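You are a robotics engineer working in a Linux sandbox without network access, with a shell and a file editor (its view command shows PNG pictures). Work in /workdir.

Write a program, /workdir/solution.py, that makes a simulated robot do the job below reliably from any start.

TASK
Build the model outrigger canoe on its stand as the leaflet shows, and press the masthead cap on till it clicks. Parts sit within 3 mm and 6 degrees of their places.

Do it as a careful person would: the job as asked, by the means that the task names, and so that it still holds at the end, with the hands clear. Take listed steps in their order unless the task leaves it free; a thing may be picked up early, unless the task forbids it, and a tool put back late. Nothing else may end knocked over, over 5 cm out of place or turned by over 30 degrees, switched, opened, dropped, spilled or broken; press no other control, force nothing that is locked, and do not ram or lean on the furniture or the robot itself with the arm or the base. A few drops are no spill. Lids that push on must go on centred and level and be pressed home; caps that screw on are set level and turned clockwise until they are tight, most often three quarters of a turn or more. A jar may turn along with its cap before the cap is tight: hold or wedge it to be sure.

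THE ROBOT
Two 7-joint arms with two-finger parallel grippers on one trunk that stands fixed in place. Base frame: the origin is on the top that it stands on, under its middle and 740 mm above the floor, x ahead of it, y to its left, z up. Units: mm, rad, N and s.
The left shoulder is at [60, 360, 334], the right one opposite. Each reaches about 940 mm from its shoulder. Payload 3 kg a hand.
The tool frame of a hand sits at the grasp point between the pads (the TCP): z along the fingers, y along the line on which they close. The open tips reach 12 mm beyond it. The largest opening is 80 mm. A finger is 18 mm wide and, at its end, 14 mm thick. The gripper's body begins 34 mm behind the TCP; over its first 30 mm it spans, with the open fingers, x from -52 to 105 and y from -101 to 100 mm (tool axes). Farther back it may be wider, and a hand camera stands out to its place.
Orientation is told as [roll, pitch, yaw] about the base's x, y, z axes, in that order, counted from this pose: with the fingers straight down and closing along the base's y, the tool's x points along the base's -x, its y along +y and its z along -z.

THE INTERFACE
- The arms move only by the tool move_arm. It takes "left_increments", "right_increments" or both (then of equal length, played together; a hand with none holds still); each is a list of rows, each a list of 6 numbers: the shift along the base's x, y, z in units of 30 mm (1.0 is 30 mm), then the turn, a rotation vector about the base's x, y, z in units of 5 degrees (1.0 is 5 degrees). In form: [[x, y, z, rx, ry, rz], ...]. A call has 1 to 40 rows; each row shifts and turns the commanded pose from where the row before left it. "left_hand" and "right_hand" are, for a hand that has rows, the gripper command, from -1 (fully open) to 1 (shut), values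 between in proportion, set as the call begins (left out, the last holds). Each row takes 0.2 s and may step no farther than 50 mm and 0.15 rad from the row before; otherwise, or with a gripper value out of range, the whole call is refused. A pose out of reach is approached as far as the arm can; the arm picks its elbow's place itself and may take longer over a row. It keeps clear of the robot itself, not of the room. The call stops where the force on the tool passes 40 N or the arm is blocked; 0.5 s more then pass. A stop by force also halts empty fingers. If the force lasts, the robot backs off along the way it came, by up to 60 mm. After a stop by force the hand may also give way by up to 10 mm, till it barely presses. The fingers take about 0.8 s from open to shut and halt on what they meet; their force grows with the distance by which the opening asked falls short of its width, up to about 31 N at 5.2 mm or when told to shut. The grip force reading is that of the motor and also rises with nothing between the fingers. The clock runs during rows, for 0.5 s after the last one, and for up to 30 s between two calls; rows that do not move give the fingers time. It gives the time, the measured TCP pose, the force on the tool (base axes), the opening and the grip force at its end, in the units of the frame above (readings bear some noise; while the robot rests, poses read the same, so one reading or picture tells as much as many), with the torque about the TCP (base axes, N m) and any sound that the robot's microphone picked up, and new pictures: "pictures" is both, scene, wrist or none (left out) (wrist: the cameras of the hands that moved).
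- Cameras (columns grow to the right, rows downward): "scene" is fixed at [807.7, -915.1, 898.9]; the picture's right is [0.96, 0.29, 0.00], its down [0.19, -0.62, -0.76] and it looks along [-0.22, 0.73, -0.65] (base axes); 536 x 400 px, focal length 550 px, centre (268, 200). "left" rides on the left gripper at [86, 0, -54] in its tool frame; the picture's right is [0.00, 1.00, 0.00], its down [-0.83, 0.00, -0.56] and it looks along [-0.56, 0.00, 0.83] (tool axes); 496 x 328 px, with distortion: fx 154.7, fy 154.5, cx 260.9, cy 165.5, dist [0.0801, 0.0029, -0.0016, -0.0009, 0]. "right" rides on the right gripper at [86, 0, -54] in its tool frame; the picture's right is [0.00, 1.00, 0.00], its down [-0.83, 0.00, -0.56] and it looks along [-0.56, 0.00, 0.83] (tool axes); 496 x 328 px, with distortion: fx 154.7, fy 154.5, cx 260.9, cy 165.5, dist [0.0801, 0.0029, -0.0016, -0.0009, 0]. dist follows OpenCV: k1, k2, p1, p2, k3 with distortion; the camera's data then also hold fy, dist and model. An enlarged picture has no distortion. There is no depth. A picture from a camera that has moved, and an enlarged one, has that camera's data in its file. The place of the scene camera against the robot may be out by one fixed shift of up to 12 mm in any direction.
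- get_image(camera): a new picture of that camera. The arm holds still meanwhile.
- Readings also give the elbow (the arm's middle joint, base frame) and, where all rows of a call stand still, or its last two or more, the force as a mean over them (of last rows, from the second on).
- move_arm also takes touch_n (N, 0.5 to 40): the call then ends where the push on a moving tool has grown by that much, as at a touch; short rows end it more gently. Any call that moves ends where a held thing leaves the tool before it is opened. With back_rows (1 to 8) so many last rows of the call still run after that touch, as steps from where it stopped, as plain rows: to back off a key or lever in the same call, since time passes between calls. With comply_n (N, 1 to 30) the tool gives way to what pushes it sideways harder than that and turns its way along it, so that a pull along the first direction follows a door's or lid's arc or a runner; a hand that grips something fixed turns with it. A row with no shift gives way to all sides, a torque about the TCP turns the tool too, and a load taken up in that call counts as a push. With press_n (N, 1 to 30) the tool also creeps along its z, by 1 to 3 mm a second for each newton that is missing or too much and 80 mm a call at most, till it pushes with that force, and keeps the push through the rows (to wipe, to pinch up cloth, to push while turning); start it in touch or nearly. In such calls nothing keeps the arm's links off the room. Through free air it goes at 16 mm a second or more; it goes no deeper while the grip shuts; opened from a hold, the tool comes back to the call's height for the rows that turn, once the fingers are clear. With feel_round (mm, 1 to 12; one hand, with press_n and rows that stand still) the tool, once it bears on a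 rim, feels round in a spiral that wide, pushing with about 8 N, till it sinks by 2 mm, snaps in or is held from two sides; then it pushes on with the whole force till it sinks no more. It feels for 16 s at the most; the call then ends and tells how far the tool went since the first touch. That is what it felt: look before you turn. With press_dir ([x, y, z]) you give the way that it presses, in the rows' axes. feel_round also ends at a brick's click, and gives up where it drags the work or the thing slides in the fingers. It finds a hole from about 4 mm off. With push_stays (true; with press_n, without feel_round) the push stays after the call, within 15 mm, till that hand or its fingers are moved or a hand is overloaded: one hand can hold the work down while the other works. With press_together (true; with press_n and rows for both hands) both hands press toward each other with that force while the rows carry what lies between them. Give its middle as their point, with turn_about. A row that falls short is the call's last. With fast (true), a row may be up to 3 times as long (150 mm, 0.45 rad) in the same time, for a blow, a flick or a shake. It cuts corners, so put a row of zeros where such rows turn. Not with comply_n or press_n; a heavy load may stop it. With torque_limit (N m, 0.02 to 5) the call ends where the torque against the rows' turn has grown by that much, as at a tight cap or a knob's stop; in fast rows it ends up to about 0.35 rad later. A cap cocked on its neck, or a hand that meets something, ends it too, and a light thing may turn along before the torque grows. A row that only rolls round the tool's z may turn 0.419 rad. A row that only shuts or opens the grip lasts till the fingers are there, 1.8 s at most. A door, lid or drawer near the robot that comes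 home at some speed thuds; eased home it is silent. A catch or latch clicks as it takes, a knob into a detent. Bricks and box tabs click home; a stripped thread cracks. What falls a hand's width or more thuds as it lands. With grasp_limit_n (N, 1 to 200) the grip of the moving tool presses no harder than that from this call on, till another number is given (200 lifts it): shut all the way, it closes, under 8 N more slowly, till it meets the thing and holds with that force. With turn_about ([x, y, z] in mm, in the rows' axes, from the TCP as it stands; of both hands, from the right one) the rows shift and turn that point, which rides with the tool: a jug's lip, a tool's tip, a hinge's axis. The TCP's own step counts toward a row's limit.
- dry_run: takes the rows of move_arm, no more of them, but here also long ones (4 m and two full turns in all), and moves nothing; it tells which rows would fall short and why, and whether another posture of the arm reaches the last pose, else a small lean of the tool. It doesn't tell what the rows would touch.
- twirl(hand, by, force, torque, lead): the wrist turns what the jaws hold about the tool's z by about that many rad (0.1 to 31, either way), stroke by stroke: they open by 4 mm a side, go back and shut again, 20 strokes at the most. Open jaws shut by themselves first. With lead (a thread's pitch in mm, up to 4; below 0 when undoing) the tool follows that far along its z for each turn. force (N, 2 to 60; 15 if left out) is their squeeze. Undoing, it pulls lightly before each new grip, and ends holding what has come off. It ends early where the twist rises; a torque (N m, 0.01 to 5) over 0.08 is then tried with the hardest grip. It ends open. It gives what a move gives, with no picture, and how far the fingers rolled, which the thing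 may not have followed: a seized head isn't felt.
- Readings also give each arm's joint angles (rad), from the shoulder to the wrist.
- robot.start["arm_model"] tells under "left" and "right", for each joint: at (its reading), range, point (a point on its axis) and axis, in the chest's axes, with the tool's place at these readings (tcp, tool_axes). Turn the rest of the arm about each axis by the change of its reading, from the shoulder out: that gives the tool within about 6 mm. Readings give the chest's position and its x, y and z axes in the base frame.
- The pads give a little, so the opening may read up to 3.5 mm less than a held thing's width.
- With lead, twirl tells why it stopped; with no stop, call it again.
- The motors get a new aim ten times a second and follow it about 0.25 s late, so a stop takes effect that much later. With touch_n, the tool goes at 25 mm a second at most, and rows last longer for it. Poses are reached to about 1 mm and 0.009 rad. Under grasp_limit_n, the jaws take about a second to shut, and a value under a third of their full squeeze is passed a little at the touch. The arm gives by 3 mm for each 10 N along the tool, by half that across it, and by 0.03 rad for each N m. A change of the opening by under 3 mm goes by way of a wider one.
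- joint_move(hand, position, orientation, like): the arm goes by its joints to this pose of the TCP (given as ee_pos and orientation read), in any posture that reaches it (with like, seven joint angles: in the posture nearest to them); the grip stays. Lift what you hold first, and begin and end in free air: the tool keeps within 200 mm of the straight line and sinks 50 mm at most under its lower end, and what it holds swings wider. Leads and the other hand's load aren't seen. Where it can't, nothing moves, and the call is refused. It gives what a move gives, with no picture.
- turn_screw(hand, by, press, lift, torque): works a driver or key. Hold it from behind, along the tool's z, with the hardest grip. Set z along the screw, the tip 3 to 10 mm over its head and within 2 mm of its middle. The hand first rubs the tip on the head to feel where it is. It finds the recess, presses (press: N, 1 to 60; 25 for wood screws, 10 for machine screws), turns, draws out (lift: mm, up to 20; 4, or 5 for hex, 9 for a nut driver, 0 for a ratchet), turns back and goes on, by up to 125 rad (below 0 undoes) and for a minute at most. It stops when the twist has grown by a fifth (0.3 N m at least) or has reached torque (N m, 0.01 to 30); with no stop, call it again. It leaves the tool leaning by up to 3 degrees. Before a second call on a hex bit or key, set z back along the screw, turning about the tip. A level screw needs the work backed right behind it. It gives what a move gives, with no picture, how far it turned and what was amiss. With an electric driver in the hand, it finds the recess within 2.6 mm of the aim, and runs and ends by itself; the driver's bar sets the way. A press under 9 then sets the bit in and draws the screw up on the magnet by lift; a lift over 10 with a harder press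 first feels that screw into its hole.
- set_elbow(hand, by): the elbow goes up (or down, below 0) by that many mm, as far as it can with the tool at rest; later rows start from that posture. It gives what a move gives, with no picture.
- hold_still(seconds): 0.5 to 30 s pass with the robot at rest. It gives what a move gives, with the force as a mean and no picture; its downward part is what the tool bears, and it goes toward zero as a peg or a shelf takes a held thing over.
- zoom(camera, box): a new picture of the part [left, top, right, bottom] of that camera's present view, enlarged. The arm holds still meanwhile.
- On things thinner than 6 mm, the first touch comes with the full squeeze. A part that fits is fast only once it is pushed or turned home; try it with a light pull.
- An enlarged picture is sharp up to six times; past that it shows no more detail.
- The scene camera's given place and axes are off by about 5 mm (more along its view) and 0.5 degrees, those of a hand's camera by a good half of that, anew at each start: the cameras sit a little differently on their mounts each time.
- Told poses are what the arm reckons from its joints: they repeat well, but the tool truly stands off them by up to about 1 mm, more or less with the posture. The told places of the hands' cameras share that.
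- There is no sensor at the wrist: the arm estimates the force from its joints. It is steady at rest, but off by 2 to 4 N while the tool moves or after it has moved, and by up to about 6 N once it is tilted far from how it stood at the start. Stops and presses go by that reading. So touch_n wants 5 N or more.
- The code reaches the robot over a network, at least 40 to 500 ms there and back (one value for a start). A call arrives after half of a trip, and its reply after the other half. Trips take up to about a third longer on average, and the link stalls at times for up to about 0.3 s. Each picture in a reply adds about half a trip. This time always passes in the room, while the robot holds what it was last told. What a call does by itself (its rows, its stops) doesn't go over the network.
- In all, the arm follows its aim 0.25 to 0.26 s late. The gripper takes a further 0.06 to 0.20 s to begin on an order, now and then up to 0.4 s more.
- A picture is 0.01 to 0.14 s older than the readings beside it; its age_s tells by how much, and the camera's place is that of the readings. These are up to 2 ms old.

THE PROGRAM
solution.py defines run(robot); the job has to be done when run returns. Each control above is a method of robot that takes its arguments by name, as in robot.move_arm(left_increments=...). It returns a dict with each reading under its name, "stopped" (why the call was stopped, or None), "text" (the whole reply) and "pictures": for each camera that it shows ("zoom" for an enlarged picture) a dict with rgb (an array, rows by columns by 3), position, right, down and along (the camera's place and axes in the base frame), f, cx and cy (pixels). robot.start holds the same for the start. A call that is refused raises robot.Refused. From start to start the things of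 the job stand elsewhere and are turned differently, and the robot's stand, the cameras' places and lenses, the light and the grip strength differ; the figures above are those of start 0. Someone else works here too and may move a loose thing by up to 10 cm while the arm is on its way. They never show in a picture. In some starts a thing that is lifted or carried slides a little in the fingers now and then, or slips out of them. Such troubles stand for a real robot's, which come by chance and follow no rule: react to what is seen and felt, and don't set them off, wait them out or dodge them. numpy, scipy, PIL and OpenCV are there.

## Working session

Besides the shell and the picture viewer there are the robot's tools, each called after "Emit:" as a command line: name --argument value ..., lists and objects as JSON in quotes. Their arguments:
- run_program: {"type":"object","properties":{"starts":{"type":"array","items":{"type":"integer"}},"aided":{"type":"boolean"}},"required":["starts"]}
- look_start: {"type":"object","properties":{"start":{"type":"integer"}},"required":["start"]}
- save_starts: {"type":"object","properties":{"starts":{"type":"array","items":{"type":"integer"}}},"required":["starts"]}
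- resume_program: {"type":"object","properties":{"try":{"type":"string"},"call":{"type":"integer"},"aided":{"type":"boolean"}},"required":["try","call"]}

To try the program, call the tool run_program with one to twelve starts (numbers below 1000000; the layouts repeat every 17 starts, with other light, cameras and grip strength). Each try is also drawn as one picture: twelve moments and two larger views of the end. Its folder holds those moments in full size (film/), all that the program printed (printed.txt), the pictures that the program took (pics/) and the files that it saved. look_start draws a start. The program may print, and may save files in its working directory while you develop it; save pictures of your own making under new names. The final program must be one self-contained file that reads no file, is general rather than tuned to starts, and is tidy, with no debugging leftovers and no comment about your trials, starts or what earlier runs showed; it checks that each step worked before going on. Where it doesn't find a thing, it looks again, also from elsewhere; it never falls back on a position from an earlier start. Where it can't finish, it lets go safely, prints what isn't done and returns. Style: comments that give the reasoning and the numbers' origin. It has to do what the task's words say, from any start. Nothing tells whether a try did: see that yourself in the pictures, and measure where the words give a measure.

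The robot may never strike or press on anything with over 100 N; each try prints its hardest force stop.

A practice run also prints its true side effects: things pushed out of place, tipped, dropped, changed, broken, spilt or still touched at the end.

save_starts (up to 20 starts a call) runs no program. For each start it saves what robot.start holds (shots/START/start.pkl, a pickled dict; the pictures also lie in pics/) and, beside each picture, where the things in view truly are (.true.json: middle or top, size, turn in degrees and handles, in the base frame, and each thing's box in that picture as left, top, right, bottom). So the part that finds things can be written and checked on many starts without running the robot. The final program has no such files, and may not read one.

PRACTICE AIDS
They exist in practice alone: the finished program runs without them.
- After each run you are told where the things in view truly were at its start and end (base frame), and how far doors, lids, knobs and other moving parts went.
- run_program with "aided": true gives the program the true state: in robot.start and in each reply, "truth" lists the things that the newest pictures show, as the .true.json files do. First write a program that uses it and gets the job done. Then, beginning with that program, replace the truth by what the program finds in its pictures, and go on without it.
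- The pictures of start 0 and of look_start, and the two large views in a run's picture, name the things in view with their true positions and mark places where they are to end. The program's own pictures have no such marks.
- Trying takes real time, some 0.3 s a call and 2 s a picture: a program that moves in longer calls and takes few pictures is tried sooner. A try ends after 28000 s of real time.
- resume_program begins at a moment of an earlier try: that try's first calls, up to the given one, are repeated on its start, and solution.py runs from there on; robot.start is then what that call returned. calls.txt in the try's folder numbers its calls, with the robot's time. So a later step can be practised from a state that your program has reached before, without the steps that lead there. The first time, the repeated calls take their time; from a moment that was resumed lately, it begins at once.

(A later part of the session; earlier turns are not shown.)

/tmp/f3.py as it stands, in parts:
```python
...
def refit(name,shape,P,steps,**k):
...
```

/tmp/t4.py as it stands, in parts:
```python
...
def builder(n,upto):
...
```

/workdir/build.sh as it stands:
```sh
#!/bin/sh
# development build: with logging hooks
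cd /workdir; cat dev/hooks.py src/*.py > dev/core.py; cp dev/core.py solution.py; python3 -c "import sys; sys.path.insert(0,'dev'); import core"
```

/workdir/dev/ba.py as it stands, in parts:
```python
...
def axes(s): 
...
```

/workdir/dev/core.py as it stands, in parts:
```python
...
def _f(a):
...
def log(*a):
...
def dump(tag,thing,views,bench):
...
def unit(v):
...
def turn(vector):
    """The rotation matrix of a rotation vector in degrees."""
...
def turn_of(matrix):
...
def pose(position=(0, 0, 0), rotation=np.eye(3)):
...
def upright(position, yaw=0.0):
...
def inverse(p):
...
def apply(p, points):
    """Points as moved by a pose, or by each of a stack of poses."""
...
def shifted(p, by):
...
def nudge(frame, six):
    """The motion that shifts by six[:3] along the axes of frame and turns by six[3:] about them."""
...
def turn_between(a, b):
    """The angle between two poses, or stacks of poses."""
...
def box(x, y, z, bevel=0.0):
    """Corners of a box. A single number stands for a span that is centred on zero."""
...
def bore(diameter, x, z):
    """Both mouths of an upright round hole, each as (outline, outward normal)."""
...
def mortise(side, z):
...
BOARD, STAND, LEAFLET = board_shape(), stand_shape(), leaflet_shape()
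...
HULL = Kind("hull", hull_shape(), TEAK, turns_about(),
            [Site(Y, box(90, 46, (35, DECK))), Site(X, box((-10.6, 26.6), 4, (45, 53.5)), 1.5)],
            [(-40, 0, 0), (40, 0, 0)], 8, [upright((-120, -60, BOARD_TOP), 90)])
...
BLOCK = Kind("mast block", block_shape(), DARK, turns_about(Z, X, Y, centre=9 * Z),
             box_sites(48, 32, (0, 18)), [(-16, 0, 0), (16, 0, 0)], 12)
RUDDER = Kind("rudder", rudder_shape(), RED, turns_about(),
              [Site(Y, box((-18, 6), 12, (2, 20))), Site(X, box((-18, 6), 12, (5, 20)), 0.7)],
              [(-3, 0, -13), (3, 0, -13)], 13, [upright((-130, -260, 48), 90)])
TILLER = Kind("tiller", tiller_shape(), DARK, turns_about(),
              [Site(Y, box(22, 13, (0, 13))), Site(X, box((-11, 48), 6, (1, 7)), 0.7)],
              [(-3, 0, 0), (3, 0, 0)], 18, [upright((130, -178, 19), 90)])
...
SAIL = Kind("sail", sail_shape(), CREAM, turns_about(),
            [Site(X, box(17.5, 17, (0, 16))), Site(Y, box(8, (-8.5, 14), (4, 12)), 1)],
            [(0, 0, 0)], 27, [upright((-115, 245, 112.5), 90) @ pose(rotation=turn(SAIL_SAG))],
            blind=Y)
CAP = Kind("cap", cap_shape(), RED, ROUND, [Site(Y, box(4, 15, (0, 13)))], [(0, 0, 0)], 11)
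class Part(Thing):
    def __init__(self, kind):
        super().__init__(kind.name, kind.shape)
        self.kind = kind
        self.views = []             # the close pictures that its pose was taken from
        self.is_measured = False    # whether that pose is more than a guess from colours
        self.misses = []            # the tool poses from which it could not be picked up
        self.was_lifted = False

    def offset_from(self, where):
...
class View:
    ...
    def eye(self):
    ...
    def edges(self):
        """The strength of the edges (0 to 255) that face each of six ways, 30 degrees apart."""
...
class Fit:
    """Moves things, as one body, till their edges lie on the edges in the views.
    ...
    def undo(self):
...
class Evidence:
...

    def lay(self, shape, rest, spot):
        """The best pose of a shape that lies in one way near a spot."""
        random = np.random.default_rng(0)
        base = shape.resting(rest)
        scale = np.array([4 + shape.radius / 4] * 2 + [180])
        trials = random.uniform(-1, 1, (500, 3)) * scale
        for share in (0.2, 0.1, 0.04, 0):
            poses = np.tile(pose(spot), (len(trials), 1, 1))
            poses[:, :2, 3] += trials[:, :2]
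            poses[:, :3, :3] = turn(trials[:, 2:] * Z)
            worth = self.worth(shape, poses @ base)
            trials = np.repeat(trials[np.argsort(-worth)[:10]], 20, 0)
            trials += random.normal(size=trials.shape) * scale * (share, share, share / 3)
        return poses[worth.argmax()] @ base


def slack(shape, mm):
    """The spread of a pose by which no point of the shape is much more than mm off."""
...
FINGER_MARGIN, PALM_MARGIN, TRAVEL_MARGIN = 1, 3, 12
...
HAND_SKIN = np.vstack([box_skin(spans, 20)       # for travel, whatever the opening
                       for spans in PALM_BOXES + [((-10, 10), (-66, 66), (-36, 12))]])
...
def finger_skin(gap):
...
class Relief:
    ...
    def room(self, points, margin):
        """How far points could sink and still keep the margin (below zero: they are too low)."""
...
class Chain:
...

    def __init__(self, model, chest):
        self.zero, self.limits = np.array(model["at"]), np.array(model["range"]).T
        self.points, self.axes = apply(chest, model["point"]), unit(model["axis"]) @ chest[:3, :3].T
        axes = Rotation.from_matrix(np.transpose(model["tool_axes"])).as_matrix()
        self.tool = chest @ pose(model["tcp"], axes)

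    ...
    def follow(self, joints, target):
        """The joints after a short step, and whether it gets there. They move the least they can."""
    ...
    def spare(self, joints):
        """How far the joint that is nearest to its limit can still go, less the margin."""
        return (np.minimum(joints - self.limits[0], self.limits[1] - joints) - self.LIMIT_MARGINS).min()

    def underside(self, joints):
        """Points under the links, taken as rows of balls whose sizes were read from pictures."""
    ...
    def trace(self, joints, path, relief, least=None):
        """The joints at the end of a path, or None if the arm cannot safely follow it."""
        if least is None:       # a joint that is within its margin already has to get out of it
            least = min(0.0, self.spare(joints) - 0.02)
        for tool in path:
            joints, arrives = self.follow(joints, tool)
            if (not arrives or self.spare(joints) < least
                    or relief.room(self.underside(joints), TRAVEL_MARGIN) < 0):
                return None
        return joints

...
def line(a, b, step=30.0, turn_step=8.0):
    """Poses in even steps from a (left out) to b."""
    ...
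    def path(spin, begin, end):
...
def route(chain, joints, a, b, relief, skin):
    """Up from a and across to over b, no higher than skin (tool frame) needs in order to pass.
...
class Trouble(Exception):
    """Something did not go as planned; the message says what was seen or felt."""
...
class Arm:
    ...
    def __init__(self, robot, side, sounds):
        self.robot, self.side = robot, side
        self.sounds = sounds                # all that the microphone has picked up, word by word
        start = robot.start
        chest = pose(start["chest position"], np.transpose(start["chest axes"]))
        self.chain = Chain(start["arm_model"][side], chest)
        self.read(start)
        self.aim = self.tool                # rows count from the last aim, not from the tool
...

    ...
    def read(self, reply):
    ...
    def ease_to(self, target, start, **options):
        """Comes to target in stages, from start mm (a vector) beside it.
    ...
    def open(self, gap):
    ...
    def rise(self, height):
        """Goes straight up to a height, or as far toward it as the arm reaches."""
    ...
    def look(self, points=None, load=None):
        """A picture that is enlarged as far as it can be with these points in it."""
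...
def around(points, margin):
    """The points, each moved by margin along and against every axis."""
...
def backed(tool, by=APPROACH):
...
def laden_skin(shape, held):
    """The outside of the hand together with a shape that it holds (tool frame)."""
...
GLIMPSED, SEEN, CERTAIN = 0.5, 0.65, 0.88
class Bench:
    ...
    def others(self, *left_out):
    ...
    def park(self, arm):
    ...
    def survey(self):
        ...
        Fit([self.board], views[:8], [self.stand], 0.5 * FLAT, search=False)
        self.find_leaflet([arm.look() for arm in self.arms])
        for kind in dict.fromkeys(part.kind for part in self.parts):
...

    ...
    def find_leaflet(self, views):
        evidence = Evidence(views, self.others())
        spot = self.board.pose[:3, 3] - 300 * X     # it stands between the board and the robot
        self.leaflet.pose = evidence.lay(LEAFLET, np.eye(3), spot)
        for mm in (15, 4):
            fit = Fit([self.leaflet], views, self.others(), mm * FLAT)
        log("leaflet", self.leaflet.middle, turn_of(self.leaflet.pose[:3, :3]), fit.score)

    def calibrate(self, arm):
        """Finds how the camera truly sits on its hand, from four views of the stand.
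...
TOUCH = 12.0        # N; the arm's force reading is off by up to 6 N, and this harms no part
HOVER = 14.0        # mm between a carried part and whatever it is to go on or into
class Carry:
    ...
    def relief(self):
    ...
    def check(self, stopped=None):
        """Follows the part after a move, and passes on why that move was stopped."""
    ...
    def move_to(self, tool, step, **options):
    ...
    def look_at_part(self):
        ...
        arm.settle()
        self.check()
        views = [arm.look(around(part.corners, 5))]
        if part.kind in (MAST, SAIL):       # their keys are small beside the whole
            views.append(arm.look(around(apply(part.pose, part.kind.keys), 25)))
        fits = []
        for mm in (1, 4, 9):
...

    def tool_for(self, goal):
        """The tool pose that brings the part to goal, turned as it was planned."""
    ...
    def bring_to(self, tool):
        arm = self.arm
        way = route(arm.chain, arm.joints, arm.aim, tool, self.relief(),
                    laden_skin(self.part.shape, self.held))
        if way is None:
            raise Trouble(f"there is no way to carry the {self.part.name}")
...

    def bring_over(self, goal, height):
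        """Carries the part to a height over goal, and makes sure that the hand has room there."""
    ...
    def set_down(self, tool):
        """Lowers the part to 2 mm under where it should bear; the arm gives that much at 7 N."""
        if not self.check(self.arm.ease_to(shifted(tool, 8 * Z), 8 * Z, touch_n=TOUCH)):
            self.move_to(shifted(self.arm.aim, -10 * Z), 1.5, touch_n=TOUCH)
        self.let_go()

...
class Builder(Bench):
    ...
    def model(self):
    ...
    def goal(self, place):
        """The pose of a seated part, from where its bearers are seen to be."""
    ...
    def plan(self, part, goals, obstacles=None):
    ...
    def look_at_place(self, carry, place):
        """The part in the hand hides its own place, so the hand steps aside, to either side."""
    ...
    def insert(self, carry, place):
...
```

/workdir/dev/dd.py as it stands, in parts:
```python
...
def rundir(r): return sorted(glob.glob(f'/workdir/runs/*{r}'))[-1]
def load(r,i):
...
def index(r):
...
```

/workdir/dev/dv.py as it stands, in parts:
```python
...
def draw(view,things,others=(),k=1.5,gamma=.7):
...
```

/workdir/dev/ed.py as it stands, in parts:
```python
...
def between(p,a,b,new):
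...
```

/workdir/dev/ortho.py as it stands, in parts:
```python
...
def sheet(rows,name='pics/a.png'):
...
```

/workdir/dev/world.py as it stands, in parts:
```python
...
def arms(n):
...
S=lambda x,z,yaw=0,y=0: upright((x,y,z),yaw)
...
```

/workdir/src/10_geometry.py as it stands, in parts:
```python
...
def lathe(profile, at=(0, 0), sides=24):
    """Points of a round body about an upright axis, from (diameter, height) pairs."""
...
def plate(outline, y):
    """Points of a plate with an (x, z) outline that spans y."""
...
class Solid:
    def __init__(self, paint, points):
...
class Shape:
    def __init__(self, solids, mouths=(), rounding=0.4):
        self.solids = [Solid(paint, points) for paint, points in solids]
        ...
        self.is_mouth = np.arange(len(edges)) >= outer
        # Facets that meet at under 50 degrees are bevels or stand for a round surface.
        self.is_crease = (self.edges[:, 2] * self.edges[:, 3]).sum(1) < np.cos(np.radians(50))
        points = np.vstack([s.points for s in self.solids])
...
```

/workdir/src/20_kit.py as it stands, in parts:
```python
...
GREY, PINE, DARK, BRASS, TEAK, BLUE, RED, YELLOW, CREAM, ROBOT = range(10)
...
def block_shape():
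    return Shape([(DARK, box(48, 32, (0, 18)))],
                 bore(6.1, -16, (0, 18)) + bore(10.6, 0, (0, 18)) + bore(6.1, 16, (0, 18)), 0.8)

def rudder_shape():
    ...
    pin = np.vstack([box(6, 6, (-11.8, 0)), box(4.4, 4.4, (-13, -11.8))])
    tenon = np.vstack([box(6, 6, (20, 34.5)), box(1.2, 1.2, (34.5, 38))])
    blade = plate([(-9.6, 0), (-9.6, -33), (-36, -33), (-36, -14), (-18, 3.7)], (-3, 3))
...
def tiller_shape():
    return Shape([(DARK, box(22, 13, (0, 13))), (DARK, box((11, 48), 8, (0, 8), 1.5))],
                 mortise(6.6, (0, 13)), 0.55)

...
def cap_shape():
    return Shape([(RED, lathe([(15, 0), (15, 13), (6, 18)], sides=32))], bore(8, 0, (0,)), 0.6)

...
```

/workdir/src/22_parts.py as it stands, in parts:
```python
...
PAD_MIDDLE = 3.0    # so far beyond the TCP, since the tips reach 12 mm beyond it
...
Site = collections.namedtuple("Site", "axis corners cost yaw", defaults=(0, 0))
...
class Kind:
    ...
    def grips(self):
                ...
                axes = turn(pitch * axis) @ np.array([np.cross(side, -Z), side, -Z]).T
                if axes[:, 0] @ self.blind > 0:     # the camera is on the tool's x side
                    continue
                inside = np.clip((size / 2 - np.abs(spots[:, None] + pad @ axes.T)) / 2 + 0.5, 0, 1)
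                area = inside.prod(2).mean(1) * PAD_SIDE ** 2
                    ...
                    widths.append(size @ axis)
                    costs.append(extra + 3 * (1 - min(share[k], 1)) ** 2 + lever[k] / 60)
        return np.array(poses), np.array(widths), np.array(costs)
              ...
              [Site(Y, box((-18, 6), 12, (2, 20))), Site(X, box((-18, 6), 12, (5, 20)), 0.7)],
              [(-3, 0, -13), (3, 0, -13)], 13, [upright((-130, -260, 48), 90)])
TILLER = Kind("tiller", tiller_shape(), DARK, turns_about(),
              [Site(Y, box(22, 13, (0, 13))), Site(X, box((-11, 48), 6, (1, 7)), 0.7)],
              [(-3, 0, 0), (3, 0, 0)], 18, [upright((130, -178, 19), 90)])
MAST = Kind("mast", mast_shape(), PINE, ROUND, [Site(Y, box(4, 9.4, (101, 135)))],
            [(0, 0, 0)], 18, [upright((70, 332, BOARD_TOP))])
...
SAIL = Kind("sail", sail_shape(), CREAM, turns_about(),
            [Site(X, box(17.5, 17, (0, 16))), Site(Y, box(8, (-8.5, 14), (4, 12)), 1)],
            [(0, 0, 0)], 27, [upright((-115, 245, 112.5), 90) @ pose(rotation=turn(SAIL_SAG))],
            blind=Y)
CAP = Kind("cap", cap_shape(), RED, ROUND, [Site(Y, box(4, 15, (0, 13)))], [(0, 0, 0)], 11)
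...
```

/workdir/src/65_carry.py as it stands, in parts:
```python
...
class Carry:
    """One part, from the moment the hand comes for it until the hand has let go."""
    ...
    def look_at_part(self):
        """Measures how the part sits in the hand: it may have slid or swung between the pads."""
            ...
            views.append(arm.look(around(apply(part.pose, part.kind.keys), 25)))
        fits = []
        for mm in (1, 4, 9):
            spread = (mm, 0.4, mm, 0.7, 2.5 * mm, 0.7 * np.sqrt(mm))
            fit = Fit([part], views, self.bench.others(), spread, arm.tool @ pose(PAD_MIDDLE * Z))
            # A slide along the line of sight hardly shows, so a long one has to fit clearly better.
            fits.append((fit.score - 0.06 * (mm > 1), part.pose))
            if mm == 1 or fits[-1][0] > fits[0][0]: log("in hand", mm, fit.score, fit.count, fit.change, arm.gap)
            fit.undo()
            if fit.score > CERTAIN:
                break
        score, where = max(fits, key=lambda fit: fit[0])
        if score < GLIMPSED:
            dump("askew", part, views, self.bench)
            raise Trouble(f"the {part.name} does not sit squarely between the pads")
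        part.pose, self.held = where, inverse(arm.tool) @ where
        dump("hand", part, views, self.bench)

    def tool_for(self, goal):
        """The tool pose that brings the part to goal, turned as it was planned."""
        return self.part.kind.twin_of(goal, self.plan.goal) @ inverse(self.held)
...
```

View /workdir/pics/a.png

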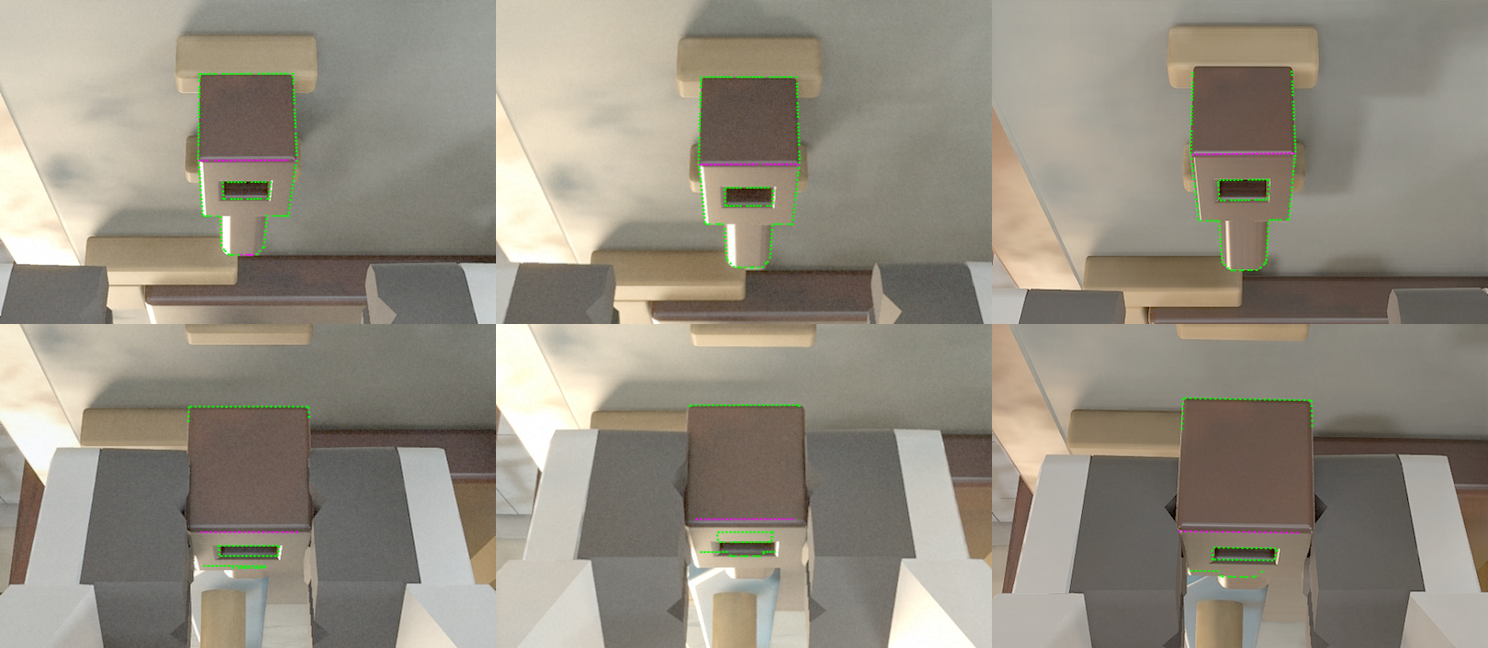

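```bash
cd /workdir && python3 - <<'E'
import sys; sys.path.insert(0,'dev'); from ed import *
sub('20_kit.py',"bore(6.1, 16, (0, 18)), 0.8)","bore(6.1, 16, (0, 18)), 0.6)","mortise(6.6, (0, 13)), 0.55)","mortise(6.6, (0, 13)), 0.8)")
sub('22_parts.py',"""    blind   the side, if any, from which it would hide its place from the hand's camera\"\"\"""",
"""    blind   the side from which the hand's camera sees it, or its place, badly, scaled by the cost\"\"\"""",
"""                if axes[:, 0] @ self.blind > 0:     # the camera is on the tool's x side
                    continue
""","""                blindness = max(0.0, axes[:, 0] @ self.blind)       # the camera is on the tool's x side
""","costs.append(extra + 3 * (1 - min(share[k], 1)) ** 2 + lever[k] / 60)","costs.append(extra + blindness + 3 * (1 - min(share[k], 1)) ** 2 + lever[k] / 60)",
"[upright((-130, -260, 48), 90)])","[upright((-130, -260, 48), 90)], blind=X)",
"[upright((130, -178, 19), 90)])","[upright((130, -178, 19), 90)], blind=-1.5 * X)",
"blind=Y)","blind=9 * Y)",
"[Site(X, box(17.5, 17, (0, 16))), Site(Y, box(8, (-8.5, 14), (4, 12)), 1)]","[Site(X, box(17.8, 17.8, (0, 16))), Site(Y, box(8, (-8.9, 13.5), (4, 12)), 1)]")
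between('65_carry.py',"        fits = []\n        for mm in (1, 4, 9):","\n    def tool_for","""        fits = []
        # A slide along the line of sight hardly shows, so the longer one is the better it has to fit.
        for mm, handicap in ((1, 0), (1, 0.03), (4, 0.1), (9, 0.12)):
            spread = (mm, 0.4, mm, 0.7, 2.5 * mm, 0.7 * np.sqrt(mm))
            fit = Fit([part], views, self.bench.others(), spread, arm.tool @ pose(PAD_MIDDLE * Z),
                      search=handicap > 0)
            if mm == 1 or fit.score > SEEN:
                fits.append((fit.score - handicap, fit.count, part.pose))
            if not handicap or fit.score - handicap > fits[0][0]: log("in hand", mm, fit.score, fit.count, fit.change, arm.gap)
            fit.undo()
            if fit.score > CERTAIN:
                break
        score, count, where = max(fits, key=lambda fit: fit[0])
        dump("hand", part, views, self.bench)
        if score >= GLIMPSED:
            part.pose, self.held = where, inverse(arm.tool) @ where
        elif count > 25:        # with fewer points in sight, a poor score tells nothing
            raise Trouble(f"the {part.name} does not sit squarely between the pads")
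""")
E
./build.sh; cat > /tmp/h1.py <<'E'
exec(open('/workdir/dev/refit.py').read())
import re,types
L=[]; core.log=lambda *a:L.append(' '.join(hooks._f(x) for x in a)); core.dump=lambda *a:None
def hand_look(t,T,V,held):
    tool=V[0].hands[0].pose; it=iter(V)
    c=Carry.__new__(Carry); c.part=t; c.held=held; c.bench=types.SimpleNamespace(others=lambda *a:[x for x in T if x not in a])
    c.arm=types.SimpleNamespace(settle=lambda:None,tool=tool,gap=10,look=lambda *a:next(it)); L.clear()
    try: c.look_at_part(); err=''
    except Trouble: err='ASKEW'
    return c.held,err
def carries(r):
    out=[];cand=[];new=False
    for l in open(rundir(r)+'/log.txt'):
        if l.startswith('gripped'): new=True; cand=[]
        m=re.match(r'in hand (\d) ([\d.]+) (\d+) \(([^)]*)\)',l)
        if m: cand.append((float(m[2])-.06*(m[1]!='1'),np.array([float(x) for x in m[4].split()])))
        m=re.match(r'   # (\d+) (hand|askew)',l)
        if m:
            if new: out.append((max(cand,key=lambda c:c[0])[1]*(m[2]=='hand'),[])); new=False
            out[-1][1].append(int(m[1])); cand=[]
    return out
if __name__=='__main__':
  stats={}
  for r in sys.argv[1:]:
    r='017_start'+r
    for ch,ids in carries(r):
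        held=None
        for i in ids[:4]:
            t,T,V,_=load(r,i); tool=V[0].hands[0].pose
            if held is None: h0=held=inverse(nudge(pose(PAD_MIDDLE*Z),ch))@inverse(tool)@t.pose
            held,err=hand_look(t,T,V,held); d=apply(held,t.kind.keys.mean(0))-apply(h0,t.kind.keys.mean(0)); a=turn_between(held,h0)
            sc=float(L[0].split()[3]); stats.setdefault(t.name,[]).append((sc,*d,a))
            if err or np.abs(d).max()>2 and t.kind is not MAST or a>3.5 or sc<.55: print(r,i,t.name,err,d,round(a,1),[l[8:20] for l in L])
  for k,v in stats.items(): v=np.array(v); print(k,len(v),'min',v[:,0].min(),'mean',v.mean(0),'sd',v.std(0))
E
(timeout 570 python3 /tmp/h1.py 20 21 23 24 > /tmp/o1 2>&1 &  timeout 570 python3 /tmp/h1.py 25 29 30 31 > /tmp/o2 2>&1; wait); cat /tmp/o1 /tmp/o2
```

```text
017_start20 43 seat  [-0.5   0.12 -1.33] 1.2 ['1 0.30 235 (', '1 0.90 231 (']
017_start20 91 cap  [ 2.98 -1.07 -3.43] 3.3 ['1 0.47 121 (', '1 0.72 123 (', '4 0.81 125 (', '9 0.82 125 (']
017_start20 92 cap  [ 3.01 -1.11 -3.48] 3.4 ['1 0.89 125 (']
017_start20 94 cap  [ 3.02 -1.09 -3.5 ] 3.4 ['1 0.89 125 (']
017_start21 75 tiller  [ 0.59 -0.    0.19] 3.8 ['1 0.57 85 (0', '1 0.73 80 (-']
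017_start21 76 tiller  [3.4  0.23 0.53] 12.6 ['1 0.52 59 (-', '1 0.88 63 (0']
017_start21 78 tiller  [3.38 0.37 0.55] 12.8 ['1 0.89 62 (-']
017_start21 79 tiller  [3.01 0.41 0.07] 12.9 ['1 0.57 46 (-']
017_start21 93 tiller ASKEW [0. 0. 0.] 0.0 ['1 0.46 151 (', '4 0.58 154 (']
017_start24 75 tiller  [-2.02 -0.32  0.4 ] 1.7 ['1 0.64 92 (-', '9 0.85 47 (-']
017_start24 77 tiller  [ 1.81 -0.18 -0.86] 5.0 ['1 0.15 69 (0', '1 0.57 69 (0', '4 0.74 61 (0', '9 0.78 60 (1']
017_start24 78 tiller  [ 1.87 -0.07 -0.99] 4.4 ['1 0.80 87 (0']
hull 16 min 0.9 mean [ 0.94  0.22  0.07 -0.22  0.52] sd [0.02 0.4  0.23 0.14 0.38]
float 32 min 0.88 mean [ 0.95  0.15 -0.23 -0.42  0.62] sd [0.03 0.4  0.42 0.51 0.38]
boom 32 min 0.95 mean [ 0.97  0.47  0.04 -0.32  0.21] sd [0.01 0.21 0.19 0.22 0.08]
seat 12 min 0.3 mean [ 0.73 -0.43  0.22 -0.5   0.77] sd [0.14 0.57 0.32 0.49 0.35]
mast block 12 min 0.76 mean [ 0.89  0.18  0.03 -0.57  0.58] sd [0.05 0.32 0.19 0.7  0.21]
rudder 16 min 0.7 mean [ 0.85  0.16  0.04 -0.19  0.53] sd [0.06 0.39 0.27 0.14 0.12]
tiller 17 min 0.15 mean [ 0.68  0.63  0.01 -0.02  4.13] sd [0.2  1.52 0.22 0.41 4.23]
mast 8 min 0.92 mean [ 0.95  0.49 -0.34 -0.21  0.23] sd [0.02 0.55 0.35 0.12 0.16]
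sail 12 min 0.91 mean [ 0.95  0.02  0.13 -0.13  1.07] sd [0.02 0.34 0.3  0.24 0.15]
cap 8 min 0.47 mean [ 0.84  2.23 -0.54 -2.19  2.76] sd [0.14 0.61 0.42 1.03 0.51]
017_start29 77 tiller  [ 0.51  0.42 -0.21] 3.6 ['1 0.72 90 (-', '1 0.79 86 (-']
017_start29 78 tiller  [1.77 0.46 1.17] 12.3 ['1 0.68 65 (-', '4 0.90 63 (-']
017_start29 80 tiller  [1.62 0.5  1.27] 12.3 ['1 0.90 63 (-']
017_start29 81 tiller  [0.48 0.46 1.65] 11.0 ['1 0.86 50 (-']
017_start30 71 tiller  [ 0.34  0.7  -1.04] 8.8 ['1 0.54 74 (-', '1 0.59 65 (-', '9 0.76 59 (-']
017_start30 73 tiller  [ 0.36  0.67 -1.04] 8.8 ['1 0.78 59 (0']
017_start30 74 tiller  [0.77 0.72 0.33] 7.3 ['1 0.37 39 (0', '1 0.69 21 (0', '4 0.69 21 (0', '9 0.76 43 (1']
017_start30 116 cap  [-0.03 -0.02 -2.16] 3.6 ['1 0.13 59 (0', '1 0.75 58 (0', '4 0.58 59 (-']
017_start30 125 cap  [ 0.37  0.13 -1.29] 2.7 ['1 0.45 58 (-', '1 0.77 57 (0', '4 0.59 59 (-']
017_start31 75 tiller  [ 0.78 -0.05  0.21] 4.1 ['1 0.67 84 (-', '1 0.79 78 (-', '4 0.78 78 (-']
017_start31 76 tiller  [ 1.38 -0.01  2.21] 13.3 ['1 0.67 57 (-', '9 0.92 57 (-']
017_start31 78 tiller  [1.43 0.07 2.17] 13.4 ['1 0.81 22 (0']
017_start31 79 tiller  [0.57 0.05 2.73] 13.5 ['1 0.76 35 (-', '1 0.86 44 (-']
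hull 18 min 0.89 mean [ 0.93  0.13 -0.07 -0.17  0.76] sd [0.02 0.28 0.15 0.26 0.46]
float 32 min 0.89 mean [ 0.95  0.31 -0.19 -0.28  0.58] sd [0.02 0.32 0.3  0.38 0.35]
boom 32 min 0.95 mean [ 0.97  0.4   0.28 -0.32  0.23] sd [0.01 0.24 0.22 0.19 0.11]
seat 14 min 0.74 mean [ 0.93  0.02  0.26 -0.06  0.79] sd [0.07 0.59 0.17 0.28 0.3 ]
mast block 12 min 0.61 mean [ 0.79 -0.2   0.37 -0.08  0.53] sd [0.13 0.35 0.15 0.13 0.17]
rudder 12 min 0.66 mean [ 0.85 -0.02  0.2  -0.3   0.89] sd [0.07 0.43 0.13 0.29 0.35]
tiller 12 min 0.37 mean [0.7  0.79 0.39 0.78 9.09] sd [0.14 0.63 0.29 1.22 4.18]
mast 12 min 0.94 mean [ 0.96  0.59 -0.15  0.06  0.28] sd [0.01 0.67 0.21 0.08 0.22]
sail 17 min 0.92 mean [ 0.94 -0.68  0.14  0.29  0.91] sd [0.01 0.17 0.28 0.12 0.19]
cap 12 min 0.13 mean [ 0.75  0.76 -0.09 -1.19  2.23] sd [0.23 0.58 0.24 0.42 0.84]
```

```bash
cd /workdir && cat > /tmp/g1.py <<'E'
exec(open('/workdir/dev/refit.py').read())
ims=[]
C=(('20',90),('29',101),('30',116))
C=[(r,[x[0] for x in index('017_start'+r) if x[1:] in(('hand','cap'),('askew','cap'))][0]) for r,i in C]
for r,i in C:
    r='017_start'+r
    t,T,V,_=load(r,i-2); t2,T2,V2,_=load(r,i-1); f=Fit([t],V+V2,T,slack(t.shape,1)); print(f.score,f.count,t.pose[:3,3],t.pose[:3,2])
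    ims.append(draw(V2[0],[t],T,1,.6))
for r,i in C:
    t,T,V,_=load('017_start'+r,i); ims.append(draw(V[0],[t],T,1,.6))
sheet([ims[:3],ims[3:]],'/workdir/pics/a.png')
E
python3 /tmp/g1.py; grep -A12 "===== cap" runs/017_start20/log.txt | grep -E "plan|gripped|inspect|ready" | cut -c1-170
```

```text
0.788758397102356 334 [679.22 423.54   6.22] [ 0.62 -0.79  0.03]
0.9606372117996216 256 [594.36 397.72   0.18] [ 0.   -0.02  1.  ]
0.8780960440635681 277 [634.04 374.45   7.5 ] [-0.06  1.    0.01]
inspect cap 0.71 (685.1 416.5 5.73) (0.63 -0.77 0.15) (42.8 71.1 -32.4)
```

View /workdir/pics/a.png

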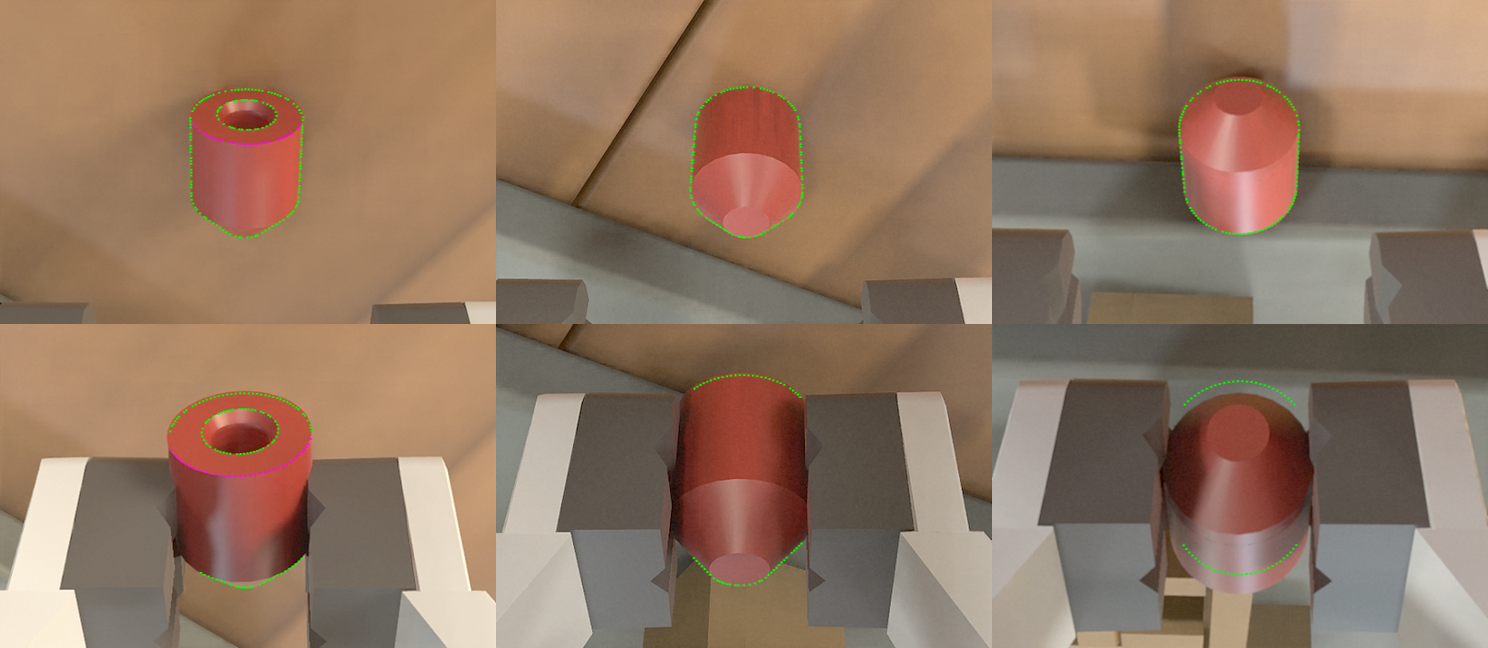

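```bash
cd /workdir && awk '/===== cap/{f=1} f' runs/017_start20/log.txt | grep -E "plan|gripped|inspect c|ready 0|in hand|eased" | head -9| cut -c1-170; awk '/===== cap/{f=1} f' runs/017_start30/log.txt | grep -E "plan|gripped|inspect c|ready 0|eased|!|TROU" | head -22| cut -c1-170
```

```text
inspect cap 0.71 (685.1 416.5 5.73) (0.63 -0.77 0.15) (42.8 71.1 -32.4)
plan left cap cost 2.22 grip (8.90 0.00 13.3) 15.00 31.00 31.00 [-50.77 (0.00 6.60 -0.00)] [-120.03 (0.76 -72.1 -0.00)] high 255.50 tries 1 4
ready 0.94 116 (0.94 0.32 -0.08 -0.99 -5.93 -0.21)
  eased (0.25 -0.84 0.76) (0.16 0.37 -0.22) (0.01 1.59 0.21)
gripped 13.80 15.00 (-0.68 -0.46 -0.81 0.16 0.37 -0.22) (-1.00 -1.30 1.40)
in hand 1 0.70 84 (-0.25 -0.83 -0.57 0.43 2.40 -0.56) 13.80
in hand 4 0.90 81 (1.56 -0.65 -2.23 0.35 1.85 -1.82) 13.80
in hand 1 0.85 81 (0.15 -0.04 -0.08 0.02 0.30 -0.05) 13.80
in hand 1 0.86 80 (0.10 0.01 -0.07 -0.01 0.15 0.03) 13.80
inspect cap 0.97 (633.6 383.5 7.58) (-0.05 1.00 0.02) (-70.9 66.8 71.8)
plan left cap cost 2.50 grip (7.47 0.00 12.9) 15.00 31.00 31.00 [-86.93 (0.00 -6.45 0.00)] [44.83 (0.23 79.3 -0.00)] high 256.42 tries 2 34
ready 0.88 73 (0.04 -0.13 0.55 0.29 -0.92 -0.76)
  eased (0.41 -0.41 0.66) (0.12 -0.31 0.03) (1.22 -0.43 3.43)
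gripped 14.40 15.00 (-0.50 0.39 -0.61 0.12 -0.31 0.03) (0.00 -0.40 -1.60)
TROUBLE the cap does not sit squarely between the pads
  eased (-0.35 0.42 -0.59) (-0.12 -0.23 -0.01) (1.40 -0.99 4.17)
inspect cap 0.97 (630.8 382.6 7.28) (-0.04 1.00 0.05) (-65.9 -68.3 -68.8)
plan left cap cost 2.49 grip (-7.47 0.00 12.9) 15.00 31.00 31.00 [-87.86 (-0.00 -4.92 -0.00)] [59.11 (-0.95 79.3 -0.00)] high 256.37 tries 5 30
ready 0.89 74 (-0.26 0.15 0.55 -0.60 1.00 -0.98)
  eased (0.73 -0.04 -0.04) (-0.39 0.16 -0.04) (1.09 0.22 2.94)
gripped 14.10 15.00 (-0.06 0.63 0.05 -0.39 0.16 -0.04) (-0.30 0.80 -0.30)
TROUBLE the cap does not sit squarely between the pads
  eased (0.46 -0.27 -0.68) (-0.11 0.35 0.04) (1.55 0.46 3.53)
   ! 1332.00 stopped in row 1 (left hand): the force on the tool passed its limit at 40 N (the readings are from after the  None
inspect cap 0.96 (632.4 381.7 7.14) (-0.01 1.00 0.06) (-67.4 66.2 71.4)
plan left cap cost 2.49 grip (7.47 0.00 12.9) 15.00 31.00 31.00 [-89.19 (0.00 -4.02 0.00)] [59.11 (-0.95 79.3 0.00)] high 256.36 tries 5 30
ready 0.91 75 (0.44 -0.02 0.47 -0.91 -1.57 -1.24)
  eased (0.18 0.29 -0.19) (-0.04 0.21 -0.08) (-1.11 0.50 -0.01)
gripped 14.10 15.00 (0.30 0.18 0.16 0.00 0.21 0.37) (1.10 -1.10 -0.70)
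TROUBLE the cap does not sit squarely between the pads
  eased (0.10 -0.37 0.04) (0.29 0.32 0.02) (-0.70 0.89 -0.25)
```

```bash
cd /workdir && grep -nE " 13(2[6-9]|3[0-4])\.[0-9]" runs/017_start30/calls.txt | cut -c1-260; python3 - <<'E'
import sys; sys.path.insert(0,'dev'); from ed import *
sub('10_geometry.py',"def __init__(self, solids, mouths=(), rounding=0.4):","def __init__(self, solids, mouths=(), rounding=0.4, crease=50):",
"""        # Facets that meet at under 50 degrees are bevels or stand for a round surface.
        self.is_crease = (self.edges[:, 2] * self.edges[:, 3]).sum(1) < np.cos(np.radians(50))""",
"""        # Facets that meet at a smaller angle than crease are bevels or stand for a round surface.
        self.is_crease = (self.edges[:, 2] * self.edges[:, 3]).sum(1) < np.cos(np.radians(crease))""")
E
./build.sh; cat > /tmp/f8.py <<'E'
exec(open('/tmp/f4.py').read().rsplit("if __name__",1)[0])
if sys.argv[1]=='a':
    RUNS=RUNS[1:]+['016_start2']
    refit('cap',lambda P:Shape([(RED,lathe([(P['D'],0),(P['D'],P['h']),(P['t'],P['H'])],sides=32))],bore(P['d'],0,(0,)),P['r'],35),dict(r=.3,d=8,h=13,t=6,H=18,D=15),dict(r=.25,d=.3,h=.3,t=.5,D=.2,H=.2))
else:
    def rud(P):
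        pin=np.vstack([box(6,6,(-11.8,0)),box(4.4,4.4,(-13,-11.8))]); ten=np.vstack([box(P['t'],P['t'],(20,P['th'])),box(P['tt'],P['tt'],(P['th'],38))])
        blade=plate([(P['x0'],0),(P['x0'],-33),(-36,-33),(-36,P['z1']),(-18,P['z2'])],(-P['w'],P['w']))
        return Shape([(TEAK,box((-18,6),12,(0,20))),(TEAK,pin),(TEAK,ten),(RED,blade)],(),P['r'])
    refit('rudder',rud,dict(r=.8,t=6,th=34.5,tt=1.2,x0=-9.6,z1=-14,z2=3.7,w=3),dict(r=.3,t=.2,th=.5,tt=.5))
E
(timeout 570 python3 /tmp/f8.py a > /tmp/o1 2>&1 &  timeout 570 python3 /tmp/f8.py b > /tmp/o2 2>&1; wait); grep -v '^0' /tmp/o1 /tmp/o2 -h | cut -c1-200
```

```text
866:866 1326.9 s move_arm
867:867 1328.0 s move_arm
868:868 1330.1 s move_arm
869:869 1331.0 s move_arm
870:870 1332.0 s move_arm
871:871 1334.0 s move_arm
Traceback (most recent call last):
  File "/tmp/f8.py", line 4, in <module>
    refit('cap',lambda P:Shape([(RED,lathe([(P['D'],0),(P['D'],P['h']),(P['t'],P['H'])],sides=32))],bore(P['d'],0,(0,)),P['r'],35),dict(r=.3,d=8,h=13,t=6,H=18,D=15),dict(r=.25,d=.3,h=.3,t=.5,D=.2,H=.2
    ~~~~~^^^^^^^^^^^^^^^^^^^^^^^^^^^^^^^^^^^^^^^^^^^^^^^^^^^^^^^^^^^^^^^^^^^^^^^^^^^^^^^^^^^^^^^^^^^^^^^^^^^^^^^^^^^^^^^^^^^^^^^^^^^^^^^^^^^^^^^^^^^^^^^^^^^^^^^^^^^^^^^^^^^^^^^^^^^^^^^^^^^^^^^^^^^^^^^
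  File "<string>", line 18, in refit
  File "<string>", line 16, in gather
IndexError: list index out of range
== rudder 15
start 0.7721836613779299
1 0.781 {'r': 0.8, 't': 6.2, 'th': 34.5, 'tt': 1.7, 'x0': -9.6, 'z1': -14, 'z2': 3.7, 'w': 3}
```

```bash
cd /workdir && sed -i "s/RUNS=RUNS\[1:\]+\['016_start2'\]/RUNS=RUNS[1:]/" /tmp/f8.py && timeout 570 python3 /tmp/f8.py a | tail -1
```

```text
1 0.804 {'r': -0.29, 'd': 8, 'h': 13, 't': 6, 'H': 18.12, 'D': 15.12}
```

```bash
cd /workdir && python3 - <<'E'
import sys; sys.path.insert(0,'dev'); from ed import *
sub('20_kit.py',"sides=32))], bore(8, 0, (0,)), 0.6)","sides=32))], bore(8, 0, (0,)), 0, 35)","box(1.2, 1.2, (34.5, 38))","box(1.6, 1.6, (34.5, 38))")
E
./build.sh; cat /tmp/t4.py | head -30; cat /tmp/t5.py; cat > /tmp/t11.py <<'E'
exec(open('/tmp/t4.py').read().split("if __name")[0])
for n in (14,3,0):
    b=builder(n,10); p=[p for p in b.parts if p.kind is SAIL][0]; pl=b.plan(p,b.goal(b.places[10])@SAIL.twins); a=pl.arm
    g=pl.origin@pl.grip; r=pl.goal@pl.grip; rel=Relief(b.others(p))
    c=route(a.chain,a.joints,a.aim,backed(g),Relief(b.others()),HAND_SKIN); j=a.chain.trace(c[2],[g],rel)
    up,ac,_=route(a.chain,j,g,r,rel,laden_skin(SAIL.shape,inverse(pl.grip))); S=[]
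    for t in up+ac+line(ac[-1],r):
        j,ok=a.chain.follow(j,t); m=np.minimum(j-a.chain.limits[0],a.chain.limits[1]-j)-a.chain.LIMIT_MARGINS; S.append((m.min(),m.argmin(),rel.room(a.chain.underside(j),12),t[2,3]))
    print(np.array(S)[::3].T)
E
python3 /tmp/t11.py
```

```text
exec(open('/workdir/dev/world.py').read())
def builder(n,upto):
    fixed,parts=world(n); b=Builder(FakeRobot(n)); b.arms=arms(n); b.board,b.stand,b.leaflet=fixed; b.parts=parts
    for pl in b.places[:upto]:
        p=[q for q in parts if q.kind is pl.kind and q not in b.model()][0]; p.pose=b.goal(pl); pl.part=p
    return b
if __name__=='__main__':
    b=builder(0,11); part=[p for p in b.parts if p.kind is CAP][0]; print(part.pose, [angle(r[:,2],Z) for r in CAP.rests]); t=time.time()
    S=list(b.free_spots(part)); print(S,time.time()-t)
    spots=[upright(s,y) for s in S for y in range(0,360,30)]
    for rest in CAP.rests:
        pl=b.plan(part,spots@part.shape.resting(rest)); print(pl and pl.goal[:3,3],time.time()-t)
        if pl: break
    part.pose=pl.goal; b.plan(part,b.goal(b.places[11])@CAP.twins)
    for k in KINDS: print(k.name,[round(angle(r[:,2],Z)) for r in k.rests])
exec(open('/tmp/t4.py').read().split("if __name__")[0])
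core.log=lambda *a:None
for n in map(int,sys.argv[1:]):
    b=builder(n,0); out=[]
    for place in b.places:
        places=[p for p in b.places if p.kind is place.kind and not p.part]
        part=sorted([p for p in b.loose() if p.kind is place.kind],key=lambda p:abs(p.pose[2,2]-12))[0]; tw=part.kind.twins; s=part.name[-5:]
        if Relief([p for p in b.loose() if p is not part]).room(apply(part.pose,part.shape.skin(400)[0]),0)<-3: s+='(UNDER)'
        for k in range(3):
            pl=b.plan(part,np.concatenate([b.goal(p)@tw for p in places]))
            if pl: s+=f' {pl.cost:.1f}'; break
            spots=[upright(sp,y) for sp in b.free_spots(part) for y in range(0,360,30)]
            for rest in part.kind.rests:
                q=b.plan(part,spots@part.shape.resting(rest))
                if q: break
            s+=f' aside {q.cost:.1f} lean {angle((q.origin@q.grip)[:3,2],-Z):.0f}' if q else ' STUCK'
            if not q: break
            part.pose=q.goal
        p=places[pl.goal_index//len(tw)] if pl else places[0]
        p.part=part; part.pose=b.goal(p)
        if not pl or k or pl.cost>2.1 or (n,part.kind) in((7,CAP),(11,CAP)) or 'UNDER' in s: out.append(s)
    print(n,'; '.join(out),flush=True)
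plan left sail cost 1.36 grip (-5.00 2.30 13.5) 22.40 38.40 38.40 [-90.00 (2.20 3.30 0.00)] [-90.00 (0.00 0.00 0.00)] high 331.19 tries 1 1
[[  0.48   0.53   0.74   0.98   1.22   1.04   0.93]
 [  3.     3.     3.     3.     1.     1.     1.  ]
 [102.52 183.56 252.   252.   252.   184.86 125.  ]
 [152.6  233.64 233.64 233.64 259.19 331.19 273.85]]
plan left sail cost 1.42 grip (-5.00 2.30 13.5) 22.40 38.40 38.40 [-90.00 (2.20 3.30 0.00)] [-90.00 (0.00 0.00 0.00)] high 331.19 tries 1 1
[[  0.26   0.31   0.49   0.68   0.92   1.26   1.26]
 [  3.     3.     3.     3.     3.     3.     1.  ]
 [102.52 183.56 251.9  251.9  251.9  184.87 125.05]
 [152.6  233.64 233.64 233.64 259.19 331.19 273.85]]
plan left sail cost 1.44 grip (-0.00 -6.18 10.9) 17.80 33.80 33.80 [-179.57 (-3.33 -12.8 -0.00)] [180.00 (0.00 -15.0 -0.00)] high 328.59 tries 2 2
[[  0.16   0.23   0.39   0.58   0.81   0.85   0.79]
 [  3.     3.     3.     3.     3.     6.     6.  ]
 [107.92 188.93 252.   252.   252.   180.47 129.44]
 [150.62 231.66 231.66 231.66 256.59 328.59 271.24]]
```

```bash
cd /workdir && python3 - <<'E'
import sys; sys.path.insert(0,'dev'); from ed import *
sub('45_chain.py',"""    def __init__(self, model, chest):
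        self.zero, self.limits = np.array(model["at"]), np.array(model["range"]).T
""","""    def __init__(self, model, chest, caution):
        self.zero, self.margin = np.array(model["at"]), round(caution * TRAVEL_MARGIN)
        self.limits = np.transpose(model["range"]) + caution * np.outer((1, -1), self.LIMIT_MARGINS)
""","return (np.minimum(joints - self.limits[0], self.limits[1] - joints) - self.LIMIT_MARGINS).min()",
"return np.minimum(joints - self.limits[0], self.limits[1] - joints).min()",
"relief.room(self.underside(joints), TRAVEL_MARGIN)","relief.room(self.underside(joints), self.margin)")
sub('50_arm.py',"""        self.chain = Chain(start["arm_model"][side], chest)
""","""        # Plans keep the full margins, so that half of them are left when things turn out otherwise.
        self.chain, self.bold_chain = (Chain(start["arm_model"][side], chest, c) for c in (1, 0.5))
""")
sub('65_carry.py',"""        arm = self.arm
        way = route(arm.chain, arm.joints, arm.aim, tool, self.relief(),
                    laden_skin(self.part.shape, self.held))
""","""        arm = self.arm
        errand = arm.joints, arm.aim, tool, self.relief(), laden_skin(self.part.shape, self.held)
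        way = route(arm.chain, *errand) or route(arm.bold_chain, *errand)
""","""        self.check()
        views = [arm.look(around(part.corners, 5))]
""","""        self.check()
        if self.held[0, :3] @ unit(part.kind.blind) > 0.5:      # end on, it shows too few edges
            return
        views = [arm.look(around(part.corners, 5))]
""","""        if not self.check(self.arm.ease_to(shifted(tool, 8 * Z), 8 * Z, touch_n=TOUCH)):
            self.move_to(shifted(self.arm.aim, -10 * Z), 1.5, touch_n=TOUCH)
""","""        under_tips = self.relief().room(apply(tool, finger_skin(self.plan.width)), FINGER_MARGIN)
        if not self.check(self.arm.ease_to(shifted(tool, 8 * Z), 8 * Z, touch_n=TOUCH)):
            self.move_to(shifted(self.arm.aim, -(8 + np.clip(under_tips, -1, 2)) * Z), 1.5, touch_n=TOUCH)
""")
sub('35_search.py','''    def lay(self, shape, rest, spot):
        """The best pose of a shape that lies in one way near a spot."""''','''    def lay(self, shape, rest, spot, yaw=180):
        """The best pose of a shape that lies in one way near a spot, turned by up to yaw."""''',"* 2 + [180])","* 2 + [yaw])")
sub('60_bench.py',"""        views = []
        for arm in self.arms:
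            views += self.calibrate(arm)
            self.park(arm)
""","""        views, fronts = [], []
        for arm in self.arms:
            views += self.calibrate(arm)
            arm.rise(340)       # it ends facing the leaflet, which is 265 mm high
            fronts.append(arm.look())
            self.park(arm)
""","self.find_leaflet([arm.look() for arm in self.arms])","self.find_leaflet(fronts + [arm.look() for arm in self.arms])",
"""        spot = self.board.pose[:3, 3] - 300 * X     # it stands between the board and the robot
        self.leaflet.pose = evidence.lay(LEAFLET, np.eye(3), spot)
""","""        spot = apply(self.board.pose, -300 * X)     # it stands on the robot's side and faces the board
        self.leaflet.pose = evidence.lay(LEAFLET, self.board.pose[:3, :3], spot, 25)
""","""turn_of(self.leaflet.pose[:3, :3]), fit.score)
""","""turn_of(self.leaflet.pose[:3, :3]), fit.score)
        dump("leaflet", self.leaflet, views, self)
""")
E
./build.sh && python3 /tmp/smoke.py 3 && cat > dev/exp_peck.py <<'E'


_insert = Builder.insert
def insert(self, carry, place):
    if place.kind in (SAIL, TILLER, CAP) and not place.tries:
        depth, arm = place.kind.depth, carry.arm
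        carry.bring_over(self.goal(place), depth + HOVER)
        pattern = [(0, 0)] + [(r, a) for r in (1.1, 2.1) for a in range(0, 360, 45 if place.kind is SAIL else 90)]
        for k, (r, a) in enumerate(pattern):
            if place.kind is not TILLER or k % 3 == 0:
                self.look_at_place(carry, place)
            if k % 3 == 0: carry.look_at_part()
            goal = self.goal(place); seat, way = carry.tool_for(goal), goal[:3, 2]
            carry.check(arm.ease_to(shifted(seat, (depth + 2) * way + r * turn(a * Z)[:, 0]), 9 * way, touch_n=TOUCH))
            def off():
                d = (arm.tool @ carry.held - goal)[:3, 3]; h = d @ way
                return np.r_[(d - h * way)[:2], h - depth]
            a0 = off()
            carry.move_to(shifted(arm.aim, -(a0[2] + 6.5) * way), 1.5, touch_n=8)
            log("PECK", place.kind.name, r, a, a0, off(), arm.force, apply(goal, depth * Z))
            carry.move_to(shifted(arm.tool, (seat - arm.tool)[:3, 3] @ way * way + (depth + HOVER) * way), 4)
    _insert(self, carry, place)
Builder.insert = insert
_init = Builder.__init__
def init(self, robot):
    _init(self, robot)
    self.places = [p for p in self.places if p.kind in (HULL, BLOCK, RUDDER, TILLER, MAST, SAIL, CAP)]
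    self.TRIES = 3
Builder.__init__ = init
def clear_ground(self):
    log("truth", [t for t in self.arms[0].robot.start["truth"] if "leaflet" in t["name"]])
    SAIL.sites = SAIL.sites[:1] if self.board.pose[1, 3] > -20 else SAIL.sites[1:]
Builder.clear_ground = clear_ground
E
cat dev/core.py dev/exp_peck.py > solution.py
```

```text
[] 451.9999999999829
```

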